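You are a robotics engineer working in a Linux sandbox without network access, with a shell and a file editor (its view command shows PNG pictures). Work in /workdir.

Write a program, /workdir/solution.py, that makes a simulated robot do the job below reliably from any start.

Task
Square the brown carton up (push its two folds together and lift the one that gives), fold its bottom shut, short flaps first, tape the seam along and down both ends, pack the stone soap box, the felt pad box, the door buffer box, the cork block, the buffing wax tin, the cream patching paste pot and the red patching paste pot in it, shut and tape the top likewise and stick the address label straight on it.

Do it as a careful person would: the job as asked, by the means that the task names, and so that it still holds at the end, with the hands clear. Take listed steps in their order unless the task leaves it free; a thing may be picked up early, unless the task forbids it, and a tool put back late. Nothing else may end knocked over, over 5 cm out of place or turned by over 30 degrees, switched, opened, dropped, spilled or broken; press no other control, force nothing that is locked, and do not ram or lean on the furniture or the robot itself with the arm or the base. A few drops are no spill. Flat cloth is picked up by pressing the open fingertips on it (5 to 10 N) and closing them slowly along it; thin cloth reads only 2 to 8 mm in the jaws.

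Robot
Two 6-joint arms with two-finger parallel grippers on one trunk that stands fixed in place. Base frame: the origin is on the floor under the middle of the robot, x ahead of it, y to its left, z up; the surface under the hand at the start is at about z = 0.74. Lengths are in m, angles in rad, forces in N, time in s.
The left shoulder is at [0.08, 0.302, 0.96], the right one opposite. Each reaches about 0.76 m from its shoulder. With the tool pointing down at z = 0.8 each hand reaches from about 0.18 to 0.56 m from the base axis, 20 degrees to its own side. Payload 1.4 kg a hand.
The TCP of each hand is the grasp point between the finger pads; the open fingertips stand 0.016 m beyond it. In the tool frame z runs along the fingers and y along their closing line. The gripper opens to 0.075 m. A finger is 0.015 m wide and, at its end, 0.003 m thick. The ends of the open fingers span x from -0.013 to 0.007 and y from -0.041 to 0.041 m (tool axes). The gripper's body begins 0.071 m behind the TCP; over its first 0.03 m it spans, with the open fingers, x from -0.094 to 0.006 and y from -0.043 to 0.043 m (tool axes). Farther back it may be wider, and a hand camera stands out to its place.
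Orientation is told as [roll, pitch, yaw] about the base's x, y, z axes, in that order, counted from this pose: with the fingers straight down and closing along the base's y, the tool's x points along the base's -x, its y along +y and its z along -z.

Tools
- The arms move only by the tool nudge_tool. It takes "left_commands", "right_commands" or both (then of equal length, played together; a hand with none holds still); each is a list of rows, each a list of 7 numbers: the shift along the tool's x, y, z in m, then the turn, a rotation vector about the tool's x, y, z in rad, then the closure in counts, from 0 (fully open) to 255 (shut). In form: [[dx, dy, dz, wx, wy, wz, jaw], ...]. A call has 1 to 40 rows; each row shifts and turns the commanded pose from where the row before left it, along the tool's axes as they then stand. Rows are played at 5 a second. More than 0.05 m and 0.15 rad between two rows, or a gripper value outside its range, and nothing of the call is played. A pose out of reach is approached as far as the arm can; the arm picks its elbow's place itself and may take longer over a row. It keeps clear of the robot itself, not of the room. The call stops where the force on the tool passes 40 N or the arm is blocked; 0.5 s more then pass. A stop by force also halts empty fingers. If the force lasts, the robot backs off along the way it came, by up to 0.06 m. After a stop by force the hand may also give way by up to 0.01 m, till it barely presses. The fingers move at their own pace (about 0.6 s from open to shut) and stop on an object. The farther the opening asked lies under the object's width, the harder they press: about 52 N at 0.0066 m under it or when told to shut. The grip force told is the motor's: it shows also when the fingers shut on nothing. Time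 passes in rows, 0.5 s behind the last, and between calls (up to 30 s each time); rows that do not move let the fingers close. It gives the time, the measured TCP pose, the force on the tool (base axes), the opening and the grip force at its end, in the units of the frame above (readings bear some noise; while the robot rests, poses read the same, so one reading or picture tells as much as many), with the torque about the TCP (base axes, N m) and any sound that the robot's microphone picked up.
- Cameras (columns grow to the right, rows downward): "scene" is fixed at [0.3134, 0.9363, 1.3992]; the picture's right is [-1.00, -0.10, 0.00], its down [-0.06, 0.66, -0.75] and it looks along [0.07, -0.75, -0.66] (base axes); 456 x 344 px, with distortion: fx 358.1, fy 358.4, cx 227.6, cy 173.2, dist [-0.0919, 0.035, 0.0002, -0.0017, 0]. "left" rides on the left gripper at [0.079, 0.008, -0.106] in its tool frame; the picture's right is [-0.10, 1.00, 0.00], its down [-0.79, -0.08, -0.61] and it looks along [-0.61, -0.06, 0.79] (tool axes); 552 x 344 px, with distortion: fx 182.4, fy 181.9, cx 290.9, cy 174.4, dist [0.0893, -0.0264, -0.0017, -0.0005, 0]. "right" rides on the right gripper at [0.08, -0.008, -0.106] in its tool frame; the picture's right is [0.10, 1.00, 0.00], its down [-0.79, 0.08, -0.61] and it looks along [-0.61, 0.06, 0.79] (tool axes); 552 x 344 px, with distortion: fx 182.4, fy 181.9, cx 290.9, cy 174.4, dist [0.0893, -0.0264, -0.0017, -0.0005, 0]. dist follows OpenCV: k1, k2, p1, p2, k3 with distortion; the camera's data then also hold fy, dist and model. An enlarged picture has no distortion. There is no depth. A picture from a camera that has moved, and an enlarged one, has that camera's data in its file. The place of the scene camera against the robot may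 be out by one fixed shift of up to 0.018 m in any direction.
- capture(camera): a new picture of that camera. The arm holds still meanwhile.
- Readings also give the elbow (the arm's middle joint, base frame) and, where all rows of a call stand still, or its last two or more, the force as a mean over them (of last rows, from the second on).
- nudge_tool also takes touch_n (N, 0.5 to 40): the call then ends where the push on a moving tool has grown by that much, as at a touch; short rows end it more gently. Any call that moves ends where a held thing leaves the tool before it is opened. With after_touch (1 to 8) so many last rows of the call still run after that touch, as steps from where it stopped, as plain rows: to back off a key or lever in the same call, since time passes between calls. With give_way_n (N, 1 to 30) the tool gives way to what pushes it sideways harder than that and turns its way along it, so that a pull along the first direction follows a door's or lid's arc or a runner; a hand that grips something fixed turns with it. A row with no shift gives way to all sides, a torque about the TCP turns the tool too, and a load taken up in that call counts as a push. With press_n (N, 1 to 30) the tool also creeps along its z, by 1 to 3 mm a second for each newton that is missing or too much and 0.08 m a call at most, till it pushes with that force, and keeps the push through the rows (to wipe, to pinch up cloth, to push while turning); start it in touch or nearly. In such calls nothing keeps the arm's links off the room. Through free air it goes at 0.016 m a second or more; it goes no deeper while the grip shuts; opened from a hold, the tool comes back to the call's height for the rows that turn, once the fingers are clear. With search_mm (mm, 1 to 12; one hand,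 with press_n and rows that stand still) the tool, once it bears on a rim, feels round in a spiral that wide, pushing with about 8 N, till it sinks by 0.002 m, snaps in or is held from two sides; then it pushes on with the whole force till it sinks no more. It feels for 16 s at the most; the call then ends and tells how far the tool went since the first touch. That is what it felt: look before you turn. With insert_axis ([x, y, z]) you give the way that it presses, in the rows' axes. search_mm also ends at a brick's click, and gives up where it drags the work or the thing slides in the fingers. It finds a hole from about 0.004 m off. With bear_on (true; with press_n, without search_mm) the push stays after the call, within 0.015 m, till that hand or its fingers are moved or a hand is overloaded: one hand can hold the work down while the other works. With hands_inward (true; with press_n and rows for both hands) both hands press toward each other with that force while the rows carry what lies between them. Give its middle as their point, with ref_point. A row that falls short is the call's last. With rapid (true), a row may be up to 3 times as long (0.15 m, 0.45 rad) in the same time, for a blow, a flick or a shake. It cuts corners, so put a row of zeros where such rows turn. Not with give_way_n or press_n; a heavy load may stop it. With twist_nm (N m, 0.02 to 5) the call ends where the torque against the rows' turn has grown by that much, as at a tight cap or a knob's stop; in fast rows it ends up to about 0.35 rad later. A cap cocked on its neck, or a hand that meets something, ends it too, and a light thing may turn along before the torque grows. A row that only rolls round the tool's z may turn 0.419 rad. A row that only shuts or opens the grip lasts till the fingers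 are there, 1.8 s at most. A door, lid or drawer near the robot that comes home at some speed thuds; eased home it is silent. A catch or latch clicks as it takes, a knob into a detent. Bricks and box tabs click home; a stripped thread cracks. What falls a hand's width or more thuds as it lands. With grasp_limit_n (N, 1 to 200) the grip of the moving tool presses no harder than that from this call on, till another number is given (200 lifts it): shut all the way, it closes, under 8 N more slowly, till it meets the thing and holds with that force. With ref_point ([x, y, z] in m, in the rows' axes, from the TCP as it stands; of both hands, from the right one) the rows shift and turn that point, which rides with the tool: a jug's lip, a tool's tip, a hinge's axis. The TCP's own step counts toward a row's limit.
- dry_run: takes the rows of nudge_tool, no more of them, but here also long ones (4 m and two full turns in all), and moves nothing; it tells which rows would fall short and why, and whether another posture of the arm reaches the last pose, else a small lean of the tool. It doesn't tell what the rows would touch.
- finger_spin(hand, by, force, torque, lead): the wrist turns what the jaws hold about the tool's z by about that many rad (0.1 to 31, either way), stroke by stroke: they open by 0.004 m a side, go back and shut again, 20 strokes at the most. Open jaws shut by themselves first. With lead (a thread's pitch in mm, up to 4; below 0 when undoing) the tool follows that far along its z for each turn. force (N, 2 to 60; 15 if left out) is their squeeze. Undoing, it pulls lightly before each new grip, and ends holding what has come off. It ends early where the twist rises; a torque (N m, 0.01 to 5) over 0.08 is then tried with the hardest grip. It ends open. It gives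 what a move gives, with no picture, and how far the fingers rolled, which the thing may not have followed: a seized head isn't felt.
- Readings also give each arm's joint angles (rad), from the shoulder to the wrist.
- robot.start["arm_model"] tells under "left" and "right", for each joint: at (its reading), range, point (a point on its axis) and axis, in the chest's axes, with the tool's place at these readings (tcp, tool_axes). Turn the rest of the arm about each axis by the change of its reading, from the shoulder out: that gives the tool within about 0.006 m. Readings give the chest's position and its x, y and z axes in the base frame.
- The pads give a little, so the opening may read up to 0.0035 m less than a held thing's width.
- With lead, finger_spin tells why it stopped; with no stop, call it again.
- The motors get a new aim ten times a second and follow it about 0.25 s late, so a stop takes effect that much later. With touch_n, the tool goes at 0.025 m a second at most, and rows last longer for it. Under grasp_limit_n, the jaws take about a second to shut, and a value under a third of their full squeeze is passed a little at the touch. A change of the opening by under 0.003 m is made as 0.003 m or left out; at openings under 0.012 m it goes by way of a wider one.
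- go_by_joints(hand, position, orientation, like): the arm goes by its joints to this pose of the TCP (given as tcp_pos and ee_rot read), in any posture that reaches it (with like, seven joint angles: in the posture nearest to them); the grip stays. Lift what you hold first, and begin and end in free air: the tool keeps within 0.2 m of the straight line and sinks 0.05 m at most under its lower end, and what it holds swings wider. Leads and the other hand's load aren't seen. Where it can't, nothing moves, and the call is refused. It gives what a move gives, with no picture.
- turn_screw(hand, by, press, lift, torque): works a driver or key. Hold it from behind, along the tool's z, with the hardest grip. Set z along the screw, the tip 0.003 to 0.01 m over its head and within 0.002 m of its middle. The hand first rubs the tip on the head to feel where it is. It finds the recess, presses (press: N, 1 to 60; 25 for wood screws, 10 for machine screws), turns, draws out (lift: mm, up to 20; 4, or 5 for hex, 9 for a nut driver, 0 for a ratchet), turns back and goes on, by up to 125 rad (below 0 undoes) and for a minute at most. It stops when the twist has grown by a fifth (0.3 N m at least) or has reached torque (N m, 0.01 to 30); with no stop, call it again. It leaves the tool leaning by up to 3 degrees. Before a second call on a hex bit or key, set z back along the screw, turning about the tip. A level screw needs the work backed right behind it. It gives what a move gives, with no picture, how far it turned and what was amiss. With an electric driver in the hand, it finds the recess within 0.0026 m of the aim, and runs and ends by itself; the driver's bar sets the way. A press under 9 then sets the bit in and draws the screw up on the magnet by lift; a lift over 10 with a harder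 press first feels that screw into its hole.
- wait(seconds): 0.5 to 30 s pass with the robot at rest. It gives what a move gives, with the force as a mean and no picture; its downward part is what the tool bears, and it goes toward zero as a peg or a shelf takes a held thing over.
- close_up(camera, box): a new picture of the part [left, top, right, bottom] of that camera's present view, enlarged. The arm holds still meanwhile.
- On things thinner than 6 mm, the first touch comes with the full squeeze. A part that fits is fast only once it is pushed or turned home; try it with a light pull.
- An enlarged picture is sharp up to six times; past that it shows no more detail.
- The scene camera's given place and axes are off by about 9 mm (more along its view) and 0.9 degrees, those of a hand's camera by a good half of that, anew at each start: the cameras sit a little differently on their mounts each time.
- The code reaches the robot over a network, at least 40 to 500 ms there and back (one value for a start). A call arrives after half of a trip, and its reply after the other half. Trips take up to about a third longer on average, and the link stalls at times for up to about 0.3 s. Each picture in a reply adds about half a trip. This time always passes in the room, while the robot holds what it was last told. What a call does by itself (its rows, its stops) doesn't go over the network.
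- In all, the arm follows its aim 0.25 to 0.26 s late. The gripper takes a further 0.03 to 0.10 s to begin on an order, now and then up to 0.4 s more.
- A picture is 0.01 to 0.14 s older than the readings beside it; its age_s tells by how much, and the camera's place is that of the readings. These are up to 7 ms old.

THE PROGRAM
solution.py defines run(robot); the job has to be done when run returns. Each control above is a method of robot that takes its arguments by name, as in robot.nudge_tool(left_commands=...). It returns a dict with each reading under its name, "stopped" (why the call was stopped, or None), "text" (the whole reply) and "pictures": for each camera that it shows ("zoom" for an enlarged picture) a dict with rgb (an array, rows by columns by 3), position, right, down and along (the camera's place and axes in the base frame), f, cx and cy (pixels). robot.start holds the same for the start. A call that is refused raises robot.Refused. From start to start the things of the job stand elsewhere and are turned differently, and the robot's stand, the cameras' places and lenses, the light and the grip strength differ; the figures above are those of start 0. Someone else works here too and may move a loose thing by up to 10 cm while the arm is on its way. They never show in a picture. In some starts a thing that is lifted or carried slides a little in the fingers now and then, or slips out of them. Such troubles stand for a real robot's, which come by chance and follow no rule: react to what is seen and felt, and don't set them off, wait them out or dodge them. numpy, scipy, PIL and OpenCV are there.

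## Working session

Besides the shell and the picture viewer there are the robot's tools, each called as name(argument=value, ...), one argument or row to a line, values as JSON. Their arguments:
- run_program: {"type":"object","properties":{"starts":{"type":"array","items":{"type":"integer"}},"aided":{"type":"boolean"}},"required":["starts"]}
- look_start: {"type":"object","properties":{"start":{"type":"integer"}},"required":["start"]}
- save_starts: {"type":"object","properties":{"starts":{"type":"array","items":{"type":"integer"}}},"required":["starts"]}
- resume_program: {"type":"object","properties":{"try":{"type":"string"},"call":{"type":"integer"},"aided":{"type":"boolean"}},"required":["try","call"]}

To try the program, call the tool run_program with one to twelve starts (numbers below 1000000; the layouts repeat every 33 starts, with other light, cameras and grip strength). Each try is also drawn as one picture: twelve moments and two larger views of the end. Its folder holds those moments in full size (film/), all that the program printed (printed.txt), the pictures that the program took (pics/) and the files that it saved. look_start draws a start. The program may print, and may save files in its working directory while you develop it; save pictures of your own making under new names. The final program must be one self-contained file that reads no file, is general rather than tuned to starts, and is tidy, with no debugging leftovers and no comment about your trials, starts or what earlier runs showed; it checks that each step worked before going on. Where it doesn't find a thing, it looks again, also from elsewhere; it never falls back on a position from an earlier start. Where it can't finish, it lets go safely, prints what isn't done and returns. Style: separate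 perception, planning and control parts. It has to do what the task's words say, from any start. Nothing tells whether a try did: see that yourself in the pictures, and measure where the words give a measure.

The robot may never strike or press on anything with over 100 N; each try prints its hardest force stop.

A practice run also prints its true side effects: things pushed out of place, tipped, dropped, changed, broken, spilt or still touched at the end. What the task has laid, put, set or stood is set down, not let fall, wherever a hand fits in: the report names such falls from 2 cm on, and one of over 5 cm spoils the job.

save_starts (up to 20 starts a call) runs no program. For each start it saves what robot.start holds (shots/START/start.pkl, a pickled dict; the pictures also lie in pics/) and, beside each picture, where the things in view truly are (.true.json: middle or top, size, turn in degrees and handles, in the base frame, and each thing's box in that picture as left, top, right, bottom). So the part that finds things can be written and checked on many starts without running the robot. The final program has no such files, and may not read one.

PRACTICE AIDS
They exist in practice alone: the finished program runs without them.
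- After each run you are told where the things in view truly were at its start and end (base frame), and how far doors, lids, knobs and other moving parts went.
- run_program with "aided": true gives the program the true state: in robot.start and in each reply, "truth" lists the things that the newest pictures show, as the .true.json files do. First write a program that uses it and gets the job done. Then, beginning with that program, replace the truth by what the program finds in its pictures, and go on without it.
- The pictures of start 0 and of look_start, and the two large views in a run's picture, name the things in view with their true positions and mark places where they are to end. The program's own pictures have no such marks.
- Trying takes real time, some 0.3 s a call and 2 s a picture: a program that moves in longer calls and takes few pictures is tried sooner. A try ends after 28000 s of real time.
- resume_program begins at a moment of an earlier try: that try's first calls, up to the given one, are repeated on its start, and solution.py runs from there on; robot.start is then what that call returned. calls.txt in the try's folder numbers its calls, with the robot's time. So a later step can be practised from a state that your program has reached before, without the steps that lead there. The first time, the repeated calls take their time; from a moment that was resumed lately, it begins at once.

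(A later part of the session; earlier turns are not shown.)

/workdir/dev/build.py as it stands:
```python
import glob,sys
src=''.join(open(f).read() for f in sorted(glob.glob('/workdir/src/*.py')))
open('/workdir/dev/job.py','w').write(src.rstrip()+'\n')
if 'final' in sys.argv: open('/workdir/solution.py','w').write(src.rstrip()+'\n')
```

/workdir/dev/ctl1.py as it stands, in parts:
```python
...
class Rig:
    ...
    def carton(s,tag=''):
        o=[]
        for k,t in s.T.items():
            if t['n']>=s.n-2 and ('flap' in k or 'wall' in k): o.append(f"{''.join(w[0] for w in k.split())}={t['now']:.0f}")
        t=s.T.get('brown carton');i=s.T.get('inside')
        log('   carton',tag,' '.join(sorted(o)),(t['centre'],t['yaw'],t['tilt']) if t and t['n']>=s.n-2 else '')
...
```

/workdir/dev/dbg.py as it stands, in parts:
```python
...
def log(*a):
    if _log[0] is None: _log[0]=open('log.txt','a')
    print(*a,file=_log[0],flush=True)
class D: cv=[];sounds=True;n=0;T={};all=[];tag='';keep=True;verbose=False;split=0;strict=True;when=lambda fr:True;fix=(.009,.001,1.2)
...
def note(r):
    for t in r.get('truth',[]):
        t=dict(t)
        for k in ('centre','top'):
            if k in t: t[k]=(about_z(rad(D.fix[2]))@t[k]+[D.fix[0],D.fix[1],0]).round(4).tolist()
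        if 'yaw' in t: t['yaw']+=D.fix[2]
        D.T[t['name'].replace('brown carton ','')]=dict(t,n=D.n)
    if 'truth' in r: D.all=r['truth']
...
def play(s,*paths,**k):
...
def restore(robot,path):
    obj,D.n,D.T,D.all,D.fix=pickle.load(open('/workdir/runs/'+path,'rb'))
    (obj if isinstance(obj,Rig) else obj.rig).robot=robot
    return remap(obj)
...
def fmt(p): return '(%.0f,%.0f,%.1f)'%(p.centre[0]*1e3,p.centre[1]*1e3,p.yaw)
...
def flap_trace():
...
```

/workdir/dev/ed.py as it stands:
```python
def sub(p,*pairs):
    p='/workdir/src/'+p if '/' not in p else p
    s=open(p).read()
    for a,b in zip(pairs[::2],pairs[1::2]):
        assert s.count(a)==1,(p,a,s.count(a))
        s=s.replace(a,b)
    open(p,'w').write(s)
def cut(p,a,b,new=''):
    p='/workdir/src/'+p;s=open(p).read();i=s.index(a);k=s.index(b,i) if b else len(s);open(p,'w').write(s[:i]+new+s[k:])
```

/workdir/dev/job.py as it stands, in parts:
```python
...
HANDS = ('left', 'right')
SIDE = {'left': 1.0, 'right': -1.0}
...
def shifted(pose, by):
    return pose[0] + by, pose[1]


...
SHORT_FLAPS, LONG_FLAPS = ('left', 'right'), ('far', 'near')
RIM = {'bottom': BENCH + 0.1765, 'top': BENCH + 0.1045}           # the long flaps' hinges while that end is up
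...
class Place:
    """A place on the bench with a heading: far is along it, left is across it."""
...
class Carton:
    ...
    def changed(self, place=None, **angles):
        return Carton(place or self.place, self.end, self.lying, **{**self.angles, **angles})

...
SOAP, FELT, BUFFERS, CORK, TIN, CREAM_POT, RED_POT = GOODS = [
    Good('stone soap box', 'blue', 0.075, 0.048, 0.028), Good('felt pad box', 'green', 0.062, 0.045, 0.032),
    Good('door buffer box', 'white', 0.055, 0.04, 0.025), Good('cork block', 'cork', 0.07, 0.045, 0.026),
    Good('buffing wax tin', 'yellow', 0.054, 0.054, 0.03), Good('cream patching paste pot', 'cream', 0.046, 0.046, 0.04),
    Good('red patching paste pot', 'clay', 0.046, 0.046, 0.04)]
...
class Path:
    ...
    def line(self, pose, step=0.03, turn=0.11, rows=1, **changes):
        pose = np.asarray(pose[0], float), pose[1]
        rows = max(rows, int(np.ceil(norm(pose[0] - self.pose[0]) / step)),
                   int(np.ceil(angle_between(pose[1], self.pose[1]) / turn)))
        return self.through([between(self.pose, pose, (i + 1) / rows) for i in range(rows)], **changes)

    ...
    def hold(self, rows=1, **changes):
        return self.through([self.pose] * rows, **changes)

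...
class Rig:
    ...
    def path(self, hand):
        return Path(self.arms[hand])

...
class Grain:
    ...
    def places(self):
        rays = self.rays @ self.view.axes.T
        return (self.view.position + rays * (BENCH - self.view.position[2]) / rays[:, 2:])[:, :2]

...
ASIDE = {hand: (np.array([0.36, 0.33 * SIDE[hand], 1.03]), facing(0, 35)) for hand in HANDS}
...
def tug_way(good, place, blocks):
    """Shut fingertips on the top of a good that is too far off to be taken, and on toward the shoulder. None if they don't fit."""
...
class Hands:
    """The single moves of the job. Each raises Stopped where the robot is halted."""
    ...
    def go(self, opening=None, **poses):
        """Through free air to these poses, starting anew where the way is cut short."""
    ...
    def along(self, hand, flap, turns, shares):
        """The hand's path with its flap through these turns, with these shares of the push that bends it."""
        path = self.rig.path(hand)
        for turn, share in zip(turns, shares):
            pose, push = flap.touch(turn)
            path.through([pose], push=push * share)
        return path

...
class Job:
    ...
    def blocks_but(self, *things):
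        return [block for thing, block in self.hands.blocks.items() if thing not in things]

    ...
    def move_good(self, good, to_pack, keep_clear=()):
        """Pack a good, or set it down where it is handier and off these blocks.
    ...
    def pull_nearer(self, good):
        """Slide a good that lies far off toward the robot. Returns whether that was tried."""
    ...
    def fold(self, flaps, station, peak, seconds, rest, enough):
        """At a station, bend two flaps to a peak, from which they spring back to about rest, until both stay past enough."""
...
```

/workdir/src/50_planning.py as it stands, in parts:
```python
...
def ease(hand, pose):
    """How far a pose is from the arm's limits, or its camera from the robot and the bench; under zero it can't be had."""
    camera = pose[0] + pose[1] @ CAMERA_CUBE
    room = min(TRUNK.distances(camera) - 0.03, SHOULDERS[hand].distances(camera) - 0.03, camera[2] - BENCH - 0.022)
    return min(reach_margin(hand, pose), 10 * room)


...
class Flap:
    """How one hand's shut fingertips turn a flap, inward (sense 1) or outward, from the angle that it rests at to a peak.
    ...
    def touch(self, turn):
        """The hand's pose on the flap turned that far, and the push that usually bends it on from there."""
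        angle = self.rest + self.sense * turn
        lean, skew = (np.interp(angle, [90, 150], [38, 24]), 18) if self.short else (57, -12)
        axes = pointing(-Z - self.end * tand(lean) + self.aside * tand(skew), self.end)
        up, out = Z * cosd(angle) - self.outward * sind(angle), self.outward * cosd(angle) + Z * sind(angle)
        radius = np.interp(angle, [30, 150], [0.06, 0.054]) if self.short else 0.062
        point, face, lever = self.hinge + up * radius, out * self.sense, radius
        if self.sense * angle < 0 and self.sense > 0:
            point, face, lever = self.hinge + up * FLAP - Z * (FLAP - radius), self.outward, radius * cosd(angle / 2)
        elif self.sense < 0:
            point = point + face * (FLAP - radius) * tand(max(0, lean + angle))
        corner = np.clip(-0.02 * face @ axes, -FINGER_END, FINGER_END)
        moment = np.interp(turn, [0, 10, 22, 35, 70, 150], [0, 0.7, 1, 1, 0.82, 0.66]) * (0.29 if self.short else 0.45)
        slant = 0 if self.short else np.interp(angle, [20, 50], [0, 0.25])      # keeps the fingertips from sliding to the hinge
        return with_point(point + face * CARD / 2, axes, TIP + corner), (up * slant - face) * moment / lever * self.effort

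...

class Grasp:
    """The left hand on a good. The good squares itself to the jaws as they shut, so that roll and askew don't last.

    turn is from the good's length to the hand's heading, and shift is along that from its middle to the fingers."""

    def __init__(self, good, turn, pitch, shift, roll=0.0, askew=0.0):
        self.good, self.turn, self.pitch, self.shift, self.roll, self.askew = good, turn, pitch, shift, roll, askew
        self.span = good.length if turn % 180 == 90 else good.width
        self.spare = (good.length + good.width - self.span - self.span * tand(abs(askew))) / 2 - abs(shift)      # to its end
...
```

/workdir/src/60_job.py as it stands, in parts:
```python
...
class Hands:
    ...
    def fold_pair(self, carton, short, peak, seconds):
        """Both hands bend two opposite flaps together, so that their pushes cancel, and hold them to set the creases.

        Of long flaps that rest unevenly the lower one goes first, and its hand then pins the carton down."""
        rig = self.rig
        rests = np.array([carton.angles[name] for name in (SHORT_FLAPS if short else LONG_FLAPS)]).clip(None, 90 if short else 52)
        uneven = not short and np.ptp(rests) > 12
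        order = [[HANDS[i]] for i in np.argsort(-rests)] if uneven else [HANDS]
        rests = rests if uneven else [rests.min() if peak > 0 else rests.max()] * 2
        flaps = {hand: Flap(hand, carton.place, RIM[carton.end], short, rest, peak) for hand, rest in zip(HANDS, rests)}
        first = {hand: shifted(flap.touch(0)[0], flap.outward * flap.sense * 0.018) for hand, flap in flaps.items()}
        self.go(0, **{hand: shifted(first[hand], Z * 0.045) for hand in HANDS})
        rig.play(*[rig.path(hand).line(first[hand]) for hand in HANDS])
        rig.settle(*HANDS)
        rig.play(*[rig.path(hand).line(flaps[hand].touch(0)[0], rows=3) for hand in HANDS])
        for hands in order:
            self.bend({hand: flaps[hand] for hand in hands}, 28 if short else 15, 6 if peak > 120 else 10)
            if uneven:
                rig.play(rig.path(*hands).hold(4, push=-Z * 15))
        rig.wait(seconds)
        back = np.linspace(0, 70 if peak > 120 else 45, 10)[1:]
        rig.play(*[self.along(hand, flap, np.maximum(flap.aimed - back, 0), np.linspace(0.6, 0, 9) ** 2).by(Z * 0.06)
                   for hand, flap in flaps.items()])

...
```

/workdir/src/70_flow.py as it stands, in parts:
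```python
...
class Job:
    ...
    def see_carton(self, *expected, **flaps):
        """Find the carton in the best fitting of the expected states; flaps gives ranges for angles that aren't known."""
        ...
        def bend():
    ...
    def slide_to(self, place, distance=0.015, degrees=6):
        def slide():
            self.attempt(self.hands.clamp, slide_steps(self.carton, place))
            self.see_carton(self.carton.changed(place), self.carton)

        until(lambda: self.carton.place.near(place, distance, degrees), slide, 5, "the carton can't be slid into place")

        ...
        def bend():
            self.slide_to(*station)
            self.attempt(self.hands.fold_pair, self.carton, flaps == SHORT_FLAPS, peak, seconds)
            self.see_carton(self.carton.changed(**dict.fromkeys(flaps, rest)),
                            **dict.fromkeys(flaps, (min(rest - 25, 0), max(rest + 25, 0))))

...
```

```bash
cd /workdir/dev; cat > e1.py <<'E'
from ed import *
sub('50_planning.py',"[0.06, 0.054]) if self.short else 0.062","[0.06, 0.054]) if self.short else 0.06","[20, 50], [0, 0.25])","[20, 50], [0, 0.15])")
E
python3 e1.py; python3 build.py; grep "CKPT 0[01]" ../runs/092_start68/log.txt
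cat > ../solution.py <<'E'
import sys; sys.path.insert(0,'/workdir/dev')
from dbg import *
def run(robot):
    flap_trace()
    j=restore(robot,'094_start66/ck_long.pkl')
    b=Hands.bend
    def once(h,flaps,lead,slack):
        Hands.bend=b
        for f in flaps.values(): f.full_turn=58
        b(h,flaps,lead,slack)
        h.rig.play(h.along('left',flaps['left'],[50,40,30,20],[.7,.4,.1,0]),h.along('right',flaps['right'],[55,55,60,65],[.7,.5,.4,.4]))
        h.rig.play(h.rig.path('right').line(flaps['right'].touch(92)[0],rows=8,push=-Z*9));flaps['left'].aimed=20;flaps['right'].aimed=92
    Hands.bend=once
    j.fold(LONG_FLAPS,(j.stations.tape,),92,4,52,35)
E
```

```text
CKPT 00 call 49 t 50.8
CKPT 01 call 74 t 120.9
```

resume_program(
  try="094_start66",
  call=27,
  aided=true,
)

```text
start 66: the program crashed; ended at 73 s after 22 calls; force stops 0; side effects: none; picture: runs/095_start66/film.png
truly, at the start (base frame, m): stone soap box middle [0.393, 0.456, 0.754], turned 95.0 degrees; brown carton inside top [0.479, 0.155, 0.818], turned -98.0 degrees; felt pad box middle [0.63, 0.489, 0.756], turned 123.0 degrees; door buffer box middle [0.712, 0.297, 0.752], turned -74.0 degrees; cork block middle [0.512, 0.465, 0.753], turned -77.0 degrees; buffing wax tin middle [0.443, 0.357, 0.755], turned -114.0 degrees; patching paste pot middle [0.518, 0.586, 0.76], turned 57.0 degrees; patching paste pot middle [0.315, 0.327, 0.76], turned 96.0 degrees; address label middle [0.481, -0.379, 0.815], turned -108.0 degrees; brown carton back bottom flap middle [0.415, 0.013, 0.751], turned to 0.0 degrees (shut 90.0, open 0.0); brown carton right bottom flap middle [0.414, -0.023, 0.744], turned to -0.0 degrees (shut 90.0, open 0.0); brown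 carton left bottom flap middle [0.444, 0.195, 0.748], turned to 0.0 degrees (shut 90.0, open 0.0); brown carton back wall middle [0.503, 0.001, 0.751], turned to 178.0 degrees (shut 90.0, open 0.0); brown carton right wall middle [0.498, -0.034, 0.744], turned to 2.0 degrees (shut 90.0, open 0.0); brown carton front bottom flap middle [0.436, 0.161, 0.742], turned to 0.0 degrees (shut 90.0, open 0.0); brown carton left wall middle [0.528, 0.184, 0.748], turned to 2.0 degrees (shut 90.0, open 0.0)
truly, at the end (base frame, m): stone soap box middle [0.393, 0.456, 0.754], turned 95.0 degrees; brown carton inside top [0.479, 0.155, 0.818], turned -98.0 degrees; felt pad box middle [0.63, 0.489, 0.756], turned 123.0 degrees; door buffer box middle [0.712, 0.297, 0.752], turned -74.0 degrees; cork block middle [0.512, 0.465, 0.753], turned -77.0 degrees; buffing wax tin middle [0.443, 0.357, 0.755], turned -114.0 degrees; patching paste pot middle [0.518, 0.586, 0.76], turned 57.0 degrees; patching paste pot middle [0.315, 0.327, 0.76], turned 96.0 degrees; address label middle [0.481, -0.379, 0.815], turned -108.0 degrees; brown carton front bottom flap middle [0.436, 0.161, 0.742], turned to 0.0 degrees (shut 90.0, open 0.0); brown carton left bottom flap middle [0.444, 0.195, 0.748], turned to 0.0 degrees (shut 90.0, open 0.0); brown carton back bottom flap middle [0.415, 0.013, 0.751], turned to 0.0 degrees (shut 90.0, open 0.0); red tape gun middle [0.454, -0.219, 0.769], turned 7.0 degrees; brown carton right bottom flap middle [0.414, -0.023, 0.744], turned to -0.0 degrees (shut 90.0, open 0.0); brown carton left wall middle [0.528, 0.184, 0.748], turned to 2.0 degrees (shut 90.0, open 0.0); brown carton right wall middle [0.498, -0.034, 0.744], turned to 2.0 degrees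 (shut 90.0, open 0.0)
truly, parts that move: brown carton back bottom flap turns from 90 (shut) to 0 (open) degrees: 0 at the start, 0 to 0 on the way, 0 at the end; brown carton right bottom flap turns from 90 (shut) to 0 (open) degrees: -0 at the start, -0 to -0 on the way, -0 at the end; brown carton left bottom flap turns from 90 (shut) to 0 (open) degrees: 0 at the start, 0 to 0 on the way, 0 at the end; brown carton back wall turns from 90 (shut) to 0 (open) degrees: 178 at the start, 178 to 178 on the way, 178 at the end; brown carton right wall turns from 90 (shut) to 0 (open) degrees: 2 at the start, 2 to 2 on the way, 2 at the end; brown carton front bottom flap turns from 90 (shut) to 0 (open) degrees: 0 at the start, 0 to 0 on the way, 0 at the end; brown carton left wall turns from 90 (shut) to 0 (open) degrees: 2 at the start, 2 to 2 on the way, 2 at the end; brown carton left top flap turns from 90 (shut) to 0 (open) degrees: 0 at the start, 0 to 0 on the way, 0 at the end
Traceback (most recent call last):
  File "solution.py", line 14, in run
    j.fold(LONG_FLAPS,(j.stations.tape,),92,4,52,35)
    ~~~~~~^^^^^^^^^^^^^^^^^^^^^^^^^^^^^^^^^^^^^^^^^^
  File "/workdir/dev/job.py", line 2447, in fold
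    until(lambda: all(self.carton.angles[name] / enough > 1 for name in flaps), bend, 3, "the flaps don't stay where they are bent")
    ~~~~~^^^^^^^^^^^^^^^^^^^^^^^^^^^^^^^^^^^^^^^^^^^^^^^^^^^^^^^^^^^^^^^^^^^^^^^^^^^^^^^^^^^^^^^^^^^^^^^^^^^^^^^^^^^^^^^^^^^^^^^^^^^
  File "/workdir/dev/job.py", line 2121, in until
    move()
    ~~~~^^
  File "/workdir/dev/job.py", line 2444, in bend
    self.see_carton(self.carton.changed(**dict.fromkeys(flaps, rest)),
    ~~~~~~~~~~~~~~~^^^^^^^^^^^^^^^^^^^^^^^^^^^^^^^^^^^^^^^^^^^^^^^^^^^
  File "/workdir/dev/dbg.py", line 131, in w
    r=f(s,*a,**k)
  File "/workdir/dev/job.py", line 2287, in see_carton
    raise Trouble("the carton can't be made out")
job.Trouble: the carton can't be made out
```

```bash
cd /workdir; head -3 runs/094*/calls.txt; cat runs/095*/log.txt | cut -c1-190 | sed 's/\[ */[/g; s/  */ /g'
```

```text
1 2.7 s nudge_tool
2 2.9 s capture
3 3.5 s close_up
 #143 NOTE left hand out of reach, approached as far as the arm can: row 4 (row 4: the arm would meet the other arm; short by 0.006 m and 0.017 rad)
 STOP #143 fold_pair:1936 out of reach: row 4 (row 4: the arm would meet the other arm; short by 0.006 m and 0.017 rad)
#143 t=33 L[384,199,944] e[0,0,0] F[-1,1,2] w0 R[359,32,881] e[0,0,0] F[-5,-6,0] w0 W=2.0
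```

resume_program(
  try="094_start66",
  call=142,
  aided=true,
)

```text
start 66: the program ran to its end; ended at 386 s after 47 calls; force stops 0; side effects: none; picture: runs/096_start66/film.png
truly, at the start (base frame, m): stone soap box middle [0.393, 0.456, 0.754], turned 95.0 degrees; brown carton inside top [0.479, 0.155, 0.818], turned -98.0 degrees; felt pad box middle [0.63, 0.489, 0.756], turned 123.0 degrees; door buffer box middle [0.712, 0.297, 0.752], turned -74.0 degrees; cork block middle [0.512, 0.465, 0.753], turned -77.0 degrees; buffing wax tin middle [0.443, 0.357, 0.755], turned -114.0 degrees; patching paste pot middle [0.518, 0.586, 0.76], turned 57.0 degrees; patching paste pot middle [0.315, 0.327, 0.76], turned 96.0 degrees; address label middle [0.481, -0.379, 0.815], turned -108.0 degrees; brown carton back bottom flap middle [0.415, 0.013, 0.751], turned to 0.0 degrees (shut 90.0, open 0.0); brown carton right bottom flap middle [0.414, -0.023, 0.744], turned to -0.0 degrees (shut 90.0, open 0.0); brown carton left bottom flap middle [0.444, 0.195, 0.748], turned to 0.0 degrees (shut 90.0, open 0.0); brown carton back wall middle [0.503, 0.001, 0.751], turned to 178.0 degrees (shut 90.0, open 0.0); brown carton right wall middle [0.498, -0.034, 0.744], turned to 2.0 degrees (shut 90.0, open 0.0); brown carton front bottom flap middle [0.436, 0.161, 0.742], turned to 0.0 degrees (shut 90.0, open 0.0); brown carton left wall middle [0.528, 0.184, 0.748], turned to 2.0 degrees (shut 90.0, open 0.0)
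truly, at the end (base frame, m): brown carton middle [0.406, -0.106, 0.866], turned -33.0 degrees; stone soap box middle [0.393, 0.456, 0.754], turned 95.0 degrees; felt pad box middle [0.63, 0.489, 0.756], turned 123.0 degrees; door buffer box middle [0.712, 0.297, 0.752], turned -74.0 degrees; cork block middle [0.512, 0.465, 0.753], turned -77.0 degrees; buffing wax tin middle [0.443, 0.357, 0.755], turned -114.0 degrees; patching paste pot middle [0.518, 0.586, 0.76], turned 57.0 degrees; patching paste pot middle [0.315, 0.327, 0.76], turned 96.0 degrees; address label middle [0.481, -0.379, 0.815], turned -108.0 degrees; brown carton front bottom flap middle [0.423, -0.081, 0.94], turned to 53.3 degrees (shut 90.0, open 0.0); brown carton left wall middle [0.354, 0.018, 0.866], turned to 89.2 degrees (shut 90.0, open 0.0); brown carton left bottom flap middle [0.386, -0.003, 0.911], turned to 93.5 degrees (shut 90.0, open 0.0); brown carton right bottom flap middle [0.511, -0.082, 0.911], turned to 94.0 degrees (shut 90.0, open 0.0); brown carton back bottom flap middle [0.48, 0.004, 0.949], turned to 33.1 degrees (shut 90.0, open 0.0); brown carton back wall middle [0.491, 0.022, 0.866], turned to 90.8 degrees (shut 90.0, open 0.0); brown carton left top flap middle [0.354, 0.018, 0.782], turned to -0.0 degrees (shut 90.0, open 0.0)
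truly, parts that move: brown carton back bottom flap turns from 90 (shut) to 0 (open) degrees: 0 at the start, 0 to 66.2 on the way, 33.1 at the end; brown carton right bottom flap turns from 90 (shut) to 0 (open) degrees: -0 at the start, -0 to 155.2 on the way, 94 at the end; brown carton left bottom flap turns from 90 (shut) to 0 (open) degrees: 0 at the start, 0 to 153.9 on the way, 93.5 at the end; brown carton back wall turns from 90 (shut) to 0 (open) degrees: 178 at the start, 88.1 to 178 on the way, 90.8 at the end; brown carton right wall turns from 90 (shut) to 0 (open) degrees: 2 at the start, 2 to 91.9 on the way, 89.2 at the end; brown carton front bottom flap turns from 90 (shut) to 0 (open) degrees: 0 at the start, 0 to 90.4 on the way, 53.3 at the end; brown carton left wall turns from 90 (shut) to 0 (open) degrees: 2 at the start, 2 to 91.9 on the way, 89.2 at the end; brown carton left top flap turns from 90 (shut) to 0 (open) degrees: -0 at the start, -0 to -0 on the way, -0 at the end
```

```bash
cd /workdir; cat runs/096*/log.txt | cut -c1-190 | sed 's/\[ */[/g; s/  */ /g'
cat > solution.py <<'E'
import sys; sys.path.insert(0,'/workdir/dev')
from dbg import *
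def run(robot):
    j=restore(robot,'092_start68/ck_00.pkl')
    j.hands.go(right=ASIDE['right'])
    for g in (CORK,CREAM_POT,FELT,FELT):
        log(g,fmt(j.places[g]))
        if g is CORK: log(j.move_good(g,False),fmt(j.places[g]))
        else: log(j.pull_nearer(g) if g is FELT else j.move_good(g,False),fmt(j.places[g]),D.T[FELT.name]['centre'],D.T[FELT.name]['tilt'])
    log(j.move_good(FELT,False),fmt(j.places[FELT]))
    j.note(CREAM_POT,j.places[CREAM_POT])
    for g in (SOAP,RED_POT):
        w=tug_way(g,j.places[g],j.blocks_but(g));log(g,fmt(j.places[g]),bool(w))
E
```

```text
#157 t=346 see<bend bottom (450,-24,56.2) l92 r94 f26 n54 0.60/e0.54/v0.88 err(2,-3,1.2) bbf=22 fbf=52 lbf=93 rbf=94 |[405, -90, 866] y-33 t90
#164 aim 20 slid 2 -4 1 L r62 a16 e1.00 R r69 a72 e1.00 bbf=22 fbf=77
#166 aim 40 slid 2 -4 1 L r62 a15 e1.00 R r69 a84 e0.94 bbf=22
#168 aim 40 slid 2 -4 1 L r62 a16 e1.00 R r70 a84 e0.95 bbf=22
#171 aim 20 slid 1 -24 1 L r58 a34 e1.00 R r90 a87 e0.95 bbf=39
#173 aim 46 slid 1 -24 1 L r43 a39 e0.87 R r89 a87 e0.95 bbf=46
#175 aim 53 slid 1 -24 1 L r40 a39 e0.96 R r89 a87 e0.95 bbf=46
#177 aim 54 slid 1 -25 1 L r40 a38 e1.14 R r90 a87 e0.95 bbf=48
#179 aim 54 slid 1 -25 1 L r41 a41 e1.32 R r90 a87 e0.95 bbf=52
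#181 aim 55 slid 1 -25 1 L r39 a49 e1.48 R r90 a87 e0.95 bbf=61
#183 aim 60 slid 1 -25 1 L r34 a51 e1.60 R r90 a87 e0.95 bbf=66
 STOP #184 bend:1965 stopped in row 2 (left hand): the arm was blocked (hand on something outside); the commanded pose is now the measured one
#184 t=377 L[471,8,945] e[0,0,0] F[0,2,1] w0 bbf=48 lbf=94 rbf=94 |[394,-109,866] y-33 t90
#184 back_off
#189 t=385 see<bend bottom (442,-48,58.1) l92 r94 f36 n54 0.68/e0.56/v0.71 err(7,1,-0.7) bbf=33 fbf=53 lbf=94 rbf=94 |[395, -107, 866] y-33 t90
```

resume_program(
  try="092_start68",
  call=49,
  aided=true,
)

```text
start 68: the program ran to its end; ended at 147 s after 51 calls; force stops 0; side effects: none; picture: runs/097_start68/film.png
truly, at the start (base frame, m): brown carton middle [0.545, 0.135, 0.742], turned -120.0 degrees; stone soap box middle [0.422, 0.505, 0.754], turned -130.0 degrees; brown carton inside top [0.506, 0.157, 0.818], turned -120.0 degrees; felt pad box middle [0.756, 0.399, 0.756], turned -126.0 degrees; door buffer box middle [0.375, 0.29, 0.752], turned -135.0 degrees; cork block middle [0.63, 0.353, 0.753], turned 173.0 degrees; buffing wax tin middle [0.384, 0.395, 0.755], turned -67.0 degrees; patching paste pot middle [0.521, 0.386, 0.76], turned -137.0 degrees; patching paste pot middle [0.326, 0.073, 0.76], turned -157.0 degrees; address label middle [0.536, -0.45, 0.815], turned -63.0 degrees; brown carton back bottom flap middle [0.392, 0.05, 0.751], turned to 0.0 degrees (shut 90.0, open 0.0); brown carton back wall middle [0.469, 0.005, 0.751], turned to 178.0 degrees (shut 90.0, open 0.0); brown carton left bottom flap middle [0.489, 0.208, 0.748], turned to 0.0 degrees (shut 90.0, open 0.0); brown carton front bottom flap middle [0.468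, 0.179, 0.742], turned to 0.0 degrees (shut 90.0, open 0.0); brown carton back top flap middle [0.546, -0.04, 0.751], turned to 0.0 degrees (shut 90.0, open 0.0); brown carton left wall middle [0.562, 0.165, 0.748], turned to 2.0 degrees (shut 90.0, open 0.0)
truly, at the end (base frame, m): stone soap box middle [0.422, 0.505, 0.754], turned -130.0 degrees; brown carton inside top [0.506, 0.157, 0.818], turned -120.0 degrees; felt pad box middle [0.522, 0.369, 0.756], turned -174.0 degrees; door buffer box middle [0.375, 0.29, 0.752], turned -135.0 degrees; cork block middle [0.485, 0.449, 0.753], turned 110.0 degrees; buffing wax tin middle [0.384, 0.395, 0.755], turned -67.0 degrees; patching paste pot middle [0.444, 0.35, 0.76], turned -131.0 degrees; patching paste pot middle [0.326, 0.073, 0.76], turned -157.0 degrees; address label middle [0.536, -0.45, 0.815], turned -63.0 degrees; brown carton left bottom flap middle [0.489, 0.208, 0.748], turned to 0.0 degrees (shut 90.0, open 0.0); brown carton front bottom flap middle [0.468, 0.179, 0.742], turned to 0.0 degrees (shut 90.0, open 0.0); brown carton left wall middle [0.562, 0.165, 0.748], turned to 2.0 degrees (shut 90.0, open 0.0); brown carton left top flap middle [0.636, 0.122, 0.748], turned to 0.0 degrees (shut 90.0, open 0.0); red tape gun middle [0.504, -0.269, 0.769], turned 7.0 degrees; label feeder middle [0.559, -0.438, 0.777], turned -63.0 degrees; brown carton back bottom flap middle [0.392, 0.05, 0.751], turned to 0.0 degrees (shut 90.0, open 0.0)
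truly, parts that move: brown carton back bottom flap turns from 90 (shut) to 0 (open) degrees: 0 at the start, 0 to 0 on the way, 0 at the end; brown carton back wall turns from 90 (shut) to 0 (open) degrees: 178 at the start, 178 to 178 on the way, 178 at the end; brown carton left bottom flap turns from 90 (shut) to 0 (open) degrees: 0 at the start, 0 to 0 on the way, 0 at the end; brown carton front bottom flap turns from 90 (shut) to 0 (open) degrees: 0 at the start, 0 to 0 on the way, 0 at the end; brown carton back top flap turns from 90 (shut) to 0 (open) degrees: 0 at the start, 0 to 0 on the way, 0 at the end; brown carton left wall turns from 90 (shut) to 0 (open) degrees: 2 at the start, 2 to 2 on the way, 2 at the end; brown carton front top flap turns from 90 (shut) to 0 (open) degrees: 0 at the start, 0 to 0 on the way, 0 at the end; brown carton left top flap turns from 90 (shut) to 0 (open) degrees: 0 at the start, 0 to 0 on the way, 0 at the end
```

```bash
cd /workdir; cat runs/097*/log.txt | cut -c1-190 | sed 's/\[ */[/g; s/  */ /g'
```

```text
cork block (645,340,-98.6)
#53 still cork bloc 1.17/v0.94 (647,343,-95.9) d4,3 z4
#58 lift cork bloc True w45 turn180 p16 r-16 a0 s0
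True (500,440,-162.3)
cream patching paste pot (535,375,0.0)
#66 still cream pat 1.14/v1.00 (522,379,0.0) d14,0 z0
#71 lift cream pat True w45 turn8 p16 r0 a0 s0
True (460,340,-3.3) [0.7709, 0.3829, 0.756] 0
felt pad box (771,382,52.9)
#79 tug
#79 SEARCH felt pad box
#82 found True (714,374,52.8)
True (714,374,52.8) [0.7147, 0.3762, 0.756] 0
felt pad box (714,374,52.8)
#86 tug
#86 SEARCH felt pad box
#89 found True (659,367,53.6)
True (659,367,53.6) [0.6585, 0.3686, 0.756] 0
#92 still felt pad 1.14/v1.00 (662,369,53.6) d4,0 z4
#95 lift felt pad True w44 turn0 p40 r0 a0 s0
True (540,360,7.1)
stone soap box (439,498,48.7) True
red patching paste pot (331,67,0.0) False
```

```bash
cd /workdir/dev; cat > e1.py <<'E'
from ed import *
sub('50_planning.py',"class Grasp:",'''class Brace(Flap):
    """While one long flap is turned alone, the other hand pushes back on the opposite wall, lest the carton slide."""

    def __init__(self, hand, carton, rim, flap):
        super().__init__(hand, carton, rim, False, 0, flap.full_turn)
        self.flap = flap

    def touch(self, turn):
        return shifted(super().touch(0)[0], -Z * 0.07), -self.outward * max(0, self.flap.touch(turn)[1] @ self.outward)

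    def turn_at(self, tip):
        return self.aimed


class Grasp:''')
sub('60_job.py',
"""        Of long flaps that rest unevenly the lower one goes first, and its hand then pins the carton down.\"\"\"
        rig = self.rig
        rests = np.array([carton.angles[name] for name in (SHORT_FLAPS if short else LONG_FLAPS)]).clip(None, 90 if short else 52)
        uneven = not short and np.ptp(rests) > 12
        order = [[HANDS[i]] for i in np.argsort(-rests)] if uneven else [HANDS]
        rests = rests if uneven else [rests.min() if peak > 0 else rests.max()] * 2
        flaps = {hand: Flap(hand, carton.place, RIM[carton.end], short, rest, peak) for hand, rest in zip(HANDS, rests)}
""","""        Of long flaps that rest unevenly, only the one that is behind is bent.\"\"\"
        rig = self.rig
        rests = [carton.angles[name] for name in (SHORT_FLAPS if short else LONG_FLAPS)]
        flaps = {hand: Flap(hand, carton.place, RIM[carton.end], short, min(rests) if peak > 0 else max(rests), peak) for hand in HANDS}
        if not short and np.ptp(rests) > 12:
            behind, ahead = (HANDS[i] for i in np.argsort(rests))
            flaps[ahead] = Brace(ahead, carton.place, RIM[carton.end], flaps[behind])
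""",
"""        for hands in order:
            self.bend({hand: flaps[hand] for hand in hands}, 28 if short else 15, 6 if peak > 120 else 10)
            if uneven:
                rig.play(rig.path(*hands).hold(4, push=-Z * 15))
""","""        self.bend(flaps, 28 if short else 15, 6 if peak > 120 else 10)
""")
sub('70_flow.py',"for name in flaps), bend, 3,","for name in flaps), bend, 4,")
E
python3 e1.py; python3 build.py; cat > t.py <<'E'
from dbg import *
for end in RIM:
  for C in (Place((.445,-.03),52),Place((.455,-.03),58),Place((.44,-.04),46)):
    print(end,[round(ease(h,shifted(Brace(h,C,RIM[end],Flap(h,C,RIM[end],False,30,92)).touch(0)[0],C.far*SIDE[h]*d)),2) for h in HANDS for d in(0,.018)])
E
python3 t.py
cat > ../solution.py <<'E'
import sys; sys.path.insert(0,'/workdir/dev')
from dbg import *
def run(robot):
    flap_trace()
    j=restore(robot,'094_start66/ck_long.pkl')
    b=Hands.bend
    def once(h,flaps,lead,slack):
        Hands.bend=b
        for f in flaps.values(): f.full_turn=58
        b(h,flaps,lead,slack)
        h.rig.play(h.along('left',flaps['left'],[50,40,30,20],[.7,.4,.1,0]),h.along('right',flaps['right'],[55,55,60,65],[.7,.5,.4,.4]))
        h.rig.play(h.rig.path('right').line(flaps['right'].touch(92)[0],rows=8,push=-Z*9));flaps['left'].aimed=20;flaps['right'].aimed=92
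    Hands.bend=once
    j.fold(LONG_FLAPS,(j.stations.tape,),92,4,52,35)
    j.slide_to(j.stations.tape)
    j.hands.fold_pair(j.carton.changed(near=35,far=55),False,92,1);j.see_carton(j.carton,far=(0,77),near=(0,77))
E
```

```text
bottom [1.08, 1.1, 0.68, 0.63]
bottom [1.05, 1.07, 0.81, 0.76]
bottom [1.15, 1.12, 0.58, 0.53]
top [np.float64(0.79), np.float64(0.79), 0.56, 0.5]
top [np.float64(0.79), np.float64(0.79), 0.69, 0.64]
top [np.float64(0.79), np.float64(0.79), 0.46, 0.4]
```

resume_program(
  try="094_start66",
  call=142,
  aided=true,
)

```text
start 66: the program crashed; ended at 448 s after 81 calls; force stops 0; side effects: none; picture: runs/098_start66/film.png
truly, at the start (base frame, m): stone soap box middle [0.393, 0.456, 0.754], turned 95.0 degrees; brown carton inside top [0.479, 0.155, 0.818], turned -98.0 degrees; felt pad box middle [0.63, 0.489, 0.756], turned 123.0 degrees; door buffer box middle [0.712, 0.297, 0.752], turned -74.0 degrees; cork block middle [0.512, 0.465, 0.753], turned -77.0 degrees; buffing wax tin middle [0.443, 0.357, 0.755], turned -114.0 degrees; patching paste pot middle [0.518, 0.586, 0.76], turned 57.0 degrees; patching paste pot middle [0.315, 0.327, 0.76], turned 96.0 degrees; address label middle [0.481, -0.379, 0.815], turned -108.0 degrees; brown carton back bottom flap middle [0.415, 0.013, 0.751], turned to 0.0 degrees (shut 90.0, open 0.0); brown carton right bottom flap middle [0.414, -0.023, 0.744], turned to -0.0 degrees (shut 90.0, open 0.0); brown carton left bottom flap middle [0.444, 0.195, 0.748], turned to 0.0 degrees (shut 90.0, open 0.0); brown carton back wall middle [0.503, 0.001, 0.751], turned to 178.0 degrees (shut 90.0, open 0.0); brown carton right wall middle [0.498, -0.034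, 0.744], turned to 2.0 degrees (shut 90.0, open 0.0); brown carton front bottom flap middle [0.436, 0.161, 0.742], turned to 0.0 degrees (shut 90.0, open 0.0); brown carton left wall middle [0.528, 0.184, 0.748], turned to 2.0 degrees (shut 90.0, open 0.0)
truly, at the end (base frame, m): brown carton middle [0.47, 0.012, 0.895], turned -33.0 degrees; stone soap box middle [0.393, 0.456, 0.754], turned 95.0 degrees; brown carton inside top [0.494, 0.05, 0.819], turned -33.0 degrees; felt pad box middle [0.63, 0.489, 0.756], turned 123.0 degrees; door buffer box middle [0.712, 0.297, 0.752], turned -74.0 degrees; cork block middle [0.512, 0.465, 0.753], turned -77.0 degrees; buffing wax tin middle [0.443, 0.357, 0.755], turned -114.0 degrees; patching paste pot middle [0.518, 0.586, 0.76], turned 57.0 degrees; patching paste pot middle [0.315, 0.327, 0.76], turned 96.0 degrees; address label middle [0.481, -0.379, 0.815], turned -108.0 degrees; brown carton left wall middle [0.379, 0.071, 0.818], turned to 87.4 degrees (shut 90.0, open 0.0); brown carton front top flap middle [0.422, -0.063, 0.895], turned to 0.0 degrees (shut 90.0, open 0.0); brown carton left top flap middle [0.333, -0.001, 0.818], turned to -0.0 degrees (shut 90.0, open 0.0); brown carton left bottom flap middle [0.435, 0.088, 0.82], turned to 92.8 degrees (shut 90.0, open 0.0); brown carton front bottom flap middle [0.51, 0.075, 0.866], turned to 50.6 degrees (shut 90.0, open 0.0); brown carton right bottom flap middle [0.559, 0.008, 0.817], turned to 93.0 degrees (shut 90.0, open 0.0)
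truly, parts that move: brown carton back bottom flap turns from 90 (shut) to 0 (open) degrees: 0 at the start, 0 to 59.3 on the way, 26.4 at the end; brown carton right bottom flap turns from 90 (shut) to 0 (open) degrees: -0 at the start, -0 to 94.3 on the way, 93 at the end; brown carton left bottom flap turns from 90 (shut) to 0 (open) degrees: 0 at the start, 0 to 93.5 on the way, 92.8 at the end; brown carton back wall turns from 90 (shut) to 0 (open) degrees: 178 at the start, 90.2 to 178 on the way, 92.5 at the end; brown carton right wall turns from 90 (shut) to 0 (open) degrees: 2 at the start, 2 to 89.8 on the way, 87.4 at the end; brown carton front bottom flap turns from 90 (shut) to 0 (open) degrees: 0 at the start, 0 to 90.4 on the way, 50.6 at the end; brown carton left wall turns from 90 (shut) to 0 (open) degrees: 2 at the start, 2 to 89.8 on the way, 87.4 at the end; brown carton front top flap turns from 90 (shut) to 0 (open) degrees: 0.3 at the start, -0.1 to 1.2 on the way, 0 at the end
Traceback (most recent call last):
  File "solution.py", line 14, in run
    j.fold(LONG_FLAPS,(j.stations.tape,),92,4,52,35)
    ~~~~~~^^^^^^^^^^^^^^^^^^^^^^^^^^^^^^^^^^^^^^^^^^
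  File "/workdir/dev/job.py", line 2458, in fold
    until(lambda: all(self.carton.angles[name] / enough > 1 for name in flaps), bend, 4, "the flaps don't stay where they are bent")
    ~~~~~^^^^^^^^^^^^^^^^^^^^^^^^^^^^^^^^^^^^^^^^^^^^^^^^^^^^^^^^^^^^^^^^^^^^^^^^^^^^^^^^^^^^^^^^^^^^^^^^^^^^^^^^^^^^^^^^^^^^^^^^^^^
  File "/workdir/dev/job.py", line 2132, in until
    move()
    ~~~~^^
  File "/workdir/dev/job.py", line 2453, in bend
    self.slide_to(*station)
    ~~~~~~~~~~~~~^^^^^^^^^^
  File "/workdir/dev/job.py", line 2448, in slide_to
    until(lambda: self.carton.place.near(place, distance, degrees), slide, 5, "the carton can't be slid into place")
    ~~~~~^^^^^^^^^^^^^^^^^^^^^^^^^^^^^^^^^^^^^^^^^^^^^^^^^^^^^^^^^^^^^^^^^^^^^^^^^^^^^^^^^^^^^^^^^^^^^^^^^^^^^^^^^^^
  File "/workdir/dev/job.py", line 2132, in until
    move()
    ~~~~^^
  File "/workdir/dev/job.py", line 2446, in slide
    self.see_carton(self.carton.changed(place), self.carton)
    ~~~~~~~~~~~~~~~^^^^^^^^^^^^^^^^^^^^^^^^^^^^^^^^^^^^^^^^^
  File "/workdir/dev/dbg.py", line 131, in w
    r=f(s,*a,**k)
  File "/workdir/dev/job.py", line 2298, in see_carton
    raise Trouble("the carton can't be made out")
job.Trouble: the carton can't be made out
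```

```bash
cd /workdir; cat runs/098*/log.txt | cut -c1-190 | sed 's/\[ */[/g; s/  */ /g'; grep -h "roller.*snap" runs/092*/log.txt | head; grep -c roller runs/092*/log.txt
```

```text
#157 t=346 see<bend bottom (451,-24,56.3) l92 r94 f26 n54 0.61/e0.55/v0.88 err(3,-5,1.0) bbf=22 fbf=52 lbf=93 rbf=94 |[405, -91, 866] y-33 t90
#164 aim 20 slid 6 6 3 L r76 a54 e1.00 R r15 a-151 e1.00 bbf=59 fbf=52
#166 aim 35 slid 6 11 3 L r93 a70 e0.85 R r5 a-143 e1.00 bbf=48 fbf=52
#168 aim 50 slid 5 13 3 L r94 a73 e0.68 R r7 a-126 e1.00 bbf=52 fbf=51
#170 aim 65 slid -2 13 3 L r92 a73 e0.66 R r10 a-126 e1.00 bbf=53 fbf=51
#172 aim 66 slid -3 14 3 L r93 a72 e0.83 R r10 a-123 e1.00 bbf=53 fbf=51
#174 aim 66 slid -3 14 3 L r93 a72 e1.02 R r10 a-125 e1.00 bbf=53 fbf=51
#176 aim 66 slid -3 14 3 L r95 a71 e1.20 R r11 a-124 e1.00 bbf=53 fbf=51
#178 aim 66 slid -3 14 3 L r96 a71 e1.41 R r10 a-125 e1.00 bbf=53 fbf=51
#180 aim 66 slid -3 14 3 L r95 a71 e1.61 R r10 a-127 e1.00 bbf=53 fbf=51
#182 aim 66 slid -3 14 3 L r96 a71 e1.70 R r10 a-128 e1.00 bbf=53 fbf=51
#184 aim 66 slid -3 14 3 L r96 a71 e1.70 R r10 a-128 e1.00 bbf=53 fbf=51
#186 aim 66 slid -3 14 3 L r96 a71 e1.70 R r10 a-128 e1.00 bbf=53 fbf=51
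#188 aim 66 slid -3 14 3 L r96 a71 e1.70 R r10 a-128 e1.00 bbf=53 fbf=51
#190 aim 66 slid -3 14 3 L r96 a71 e1.70 R r10 a-128 e1.00 bbf=53 fbf=51
#192 aim 66 slid -3 14 3 L r96 a71 e1.70 R r10 a-127 e1.00 bbf=53 fbf=51
#194 aim 66 slid -3 14 3 L r96 a71 e1.70 R r10 a-127 e1.00 bbf=53 fbf=51
#199 t=393 see<bend bottom (464,-13,57.7) l92 r94 f30 n52 0.61/e0.54/v0.86 err(2,-4,0.7) bbf=27 fbf=50 lbf=93 rbf=94 |[420, -80, 866] y-32 t90
 !! margin clamp 1926 right -0.17 [8. 75. 14. 78. 31. -41.]
 !! margin clamp 1927 right -0.17 [8. 75. 14. 78. 31. -41.]
 !! margin clamp 1927 right -0.17 [8. 75. 14. 78. 31. -41.]
 !! margin clamp 1928 right -0.13 [9. 75. 14. 78. 31. -40.]
 !! margin clamp 1937 right -0.1 [9. 72. 14. 79. 32. -39.]
#208 t=415 see<slide bottom (456,-40,63.1) l92 r94 f30 n52 0.62/e0.52/v0.83 0.62/e0.52/v0.83 err(2,-5,1.2) bbf=27 fbf=50 lbf=93 rbf=94 |[418, -113, 866] y-26 t90
 !! margin clamp 1926 left -0.03 [45. 2. 125. 27. 103. 120.]
 !! margin clamp 1926 right -0.4 [7. 75. 14. 89. 30. -54.]
 !! margin clamp 1927 right -0.4 [7. 75. 14. 89. 30. -54.]
 !! margin clamp 1927 right -0.4 [7. 75. 14. 89. 30. -54.]
 !! margin clamp 1928 left -0.03 [45. 3. 124. 27. 102. 120.]
 !! margin clamp 1928 right -0.36 [7. 75. 14. 89. 30. -54.]
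 !! margin clamp 1937 left -0.02 [44. 4. 121. 29. 102. 119.]
 !! margin clamp 1937 right -0.32 [8. 73. 14. 90. 30. -52.]
runs/092_start66/log.txt:0
runs/092_start67/log.txt:25
runs/092_start68/log.txt:0
runs/092_start69/log.txt:0
```

```bash
cd /workdir; sed -n '/^def fold_way/,/^class Flap/p' src/50_planning.py; grep -n "snap" -B2 -A1 runs/092_start67/log.txt | cut -c1-150 | head -30; grep -h "margin clamp" runs/09[12]*/log.txt | sort | uniq | cut -c1-100 | head -20
```

```text
def fold_way(flat, rise):
    """The right hand's pose for each angle of the end walls: one fingertip at the right fold, one over the top."""
    def pose(angle, pitch):
        fold = flat.at(END_WALL * (1 - cosd(angle)) - FLAT_HALF, 0, BENCH + CARD + END_WALL * sind(angle) + rise)
        axes = facing(flat.yaw, np.interp(angle, [30, 100], [0, pitch]), np.interp(angle, [20, 70], [28, 14]))
        return with_point(fold - Z * np.interp(angle, [2, 30], [0, 0.002]), axes, TIP - Y * FOLD_OPENING / 2)

    pitches = (0, 10, 20, 30, 40)
    margins = [min(reach_margin('right', pose(angle, pitch)) for angle in (60, 90, 120, 145)) for pitch in pitches]
    pitch = pitches[int(np.argmax(np.minimum(margins, 0.2)))]
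    return lambda angle: pose(angle, pitch)


def clamp_ways(steps):
    """Both hands' ways to carry the carton clamped by its end walls; each step is a place and a height between them.

    Only a corner of each hand's shut fingertips touches, so that the carton swings freely on them."""
    def pose(hand, place, height, pitch):
        inward, ahead = -SIDE[hand] * place.left, place.far * cosd(pitch) + Z * sind(pitch)
        axes = pointing(place.far * sind(pitch) - Z * cosd(pitch) + inward * tand(28), inward * tand(18) - ahead)
        point = place.at(SIDE[hand] * (HALF_LENGTH + CARD / 2 + FINGER_END[1]), 0, BENCH + height)
        return with_point(point, axes, TIP + X * FINGER_END[0])

    return {hand: easiest(hand, ([pose(hand, *step, pitch) for step in steps] for pitch in (15, 25, 5, 35, -5, 45, 55)), 0.2)
            for hand in HANDS}


def carry_steps(start, first, end, last, top):
    """Up from the first height to the top one, across, and down to the last."""
    across = 2 + int(max(norm(end.centre - start.centre) / 0.012, abs(wrap(end.yaw - start.yaw)) / 4))
    return ([(start, height) for height in np.arange(first, top, 0.008)] +
            [(start.toward(end, part), top) for part in np.linspace(0, 1, across)] +
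            [(end, height) for height in (top, top, *np.arange(top, last - 0.002, -0.005))])


def slide_steps(carton, end):
    """Bottom up, the carton hangs by its walls' upper edges. Top up, it is held low and the arms only ease its weight."""
    height = RIM[carton.end] - BENCH - (0.017 if carton.end == 'bottom' else 0.04)
    return carry_steps(carton.place, height, end, height, height + 0.02)


def roll_steps(carton, end):
    (far, first), (far_after, last) = ROLLS[carton.end, carton.lying]
    return carry_steps(carton.place.moved(0, far), first, end.moved(0, far_after), last, np.hypot(first, last) + 0.02)


class Flap:
19-#138 still gun 0.96/v0.76 (319,-415,70.2) d4,0 z0
20-#143 lift gun True w22
21:    #159 heard snap
22-#167 t=382 see<lay_tape bottom  (443,-29,54.7) l90 r92 f90 n90 0.64/e0.55/v0.97 0.49/e0.45/v0.91 err(-4,-1,1.5) lbf=92 rbf=94 |[403, -96, 866] y-34
--
102-   roller 130 -6 -13 None [ 0. -0. -0.]
103-#438 t=930 roll 124 -8 -12 R[245,115,983] e[4,-8,-2] F[-5,6,-3] w22 btf=90 ftf=90 ltf=92 |[489,31,792] y-37 t90
104:    #439 heard rip, snap, rip
105-#439 t=932 roll 124 -2 -55 R[247,115,941] e[-2,-2,3] F[-8,4,0] w22 btf=90 ftf=90 ltf=92 |[489,31,792] y-37 t90
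106-#440 t=933 roll 130 -0 -53 R[244,119,945] e[2,-4,6] F[2,-6,-2] w22 btf=90 ftf=90 ltf=92 |[489,31,792] y-37 t90
107:    #441 heard snap
108-#450 t=958 see<lay_tape top  (442,-32,52.8) l90 r90 f90 n90 0.73/e0.61/v1.00 0.54/e0.46/v0.97 err(-0,2,0.4) btf=90 ftf=90 ltf=92 rtf=90 |[489, 31,
  !! margin clamp 1813 left -0.02 [ 47.   6. 137.   9.  91. 119.]
  !! margin clamp 1814 left -0.02 [ 47.   6. 137.   9.  91. 119.]
  !! margin clamp 1815 left -0.02 [ 46.   7. 136.   9.  91. 119.]
  !! margin clamp 1824 left -0.01 [ 46.   8. 133.  11.  91. 119.]
  !! margin clamp 1897 left -0.0 [ 50.   7. 133.  14. 102. 118.]
  !! margin clamp 1897 left -0.06 [ 52.   8. 132.  15. 103. 121.]
  !! margin clamp 1898 left -0.0 [ 50.   7. 133.  14. 102. 118.]
  !! margin clamp 1898 left -0.06 [ 52.   8. 132.  15. 103. 121.]
  !! margin clamp 1899 left -0.0 [ 50.   8. 132.  14. 102. 118.]
  !! margin clamp 1899 left -0.06 [ 52.   9. 131.  15. 103. 121.]
  !! margin clamp 1908 left -0.05 [ 51.  10. 127.  17. 103. 121.]
```

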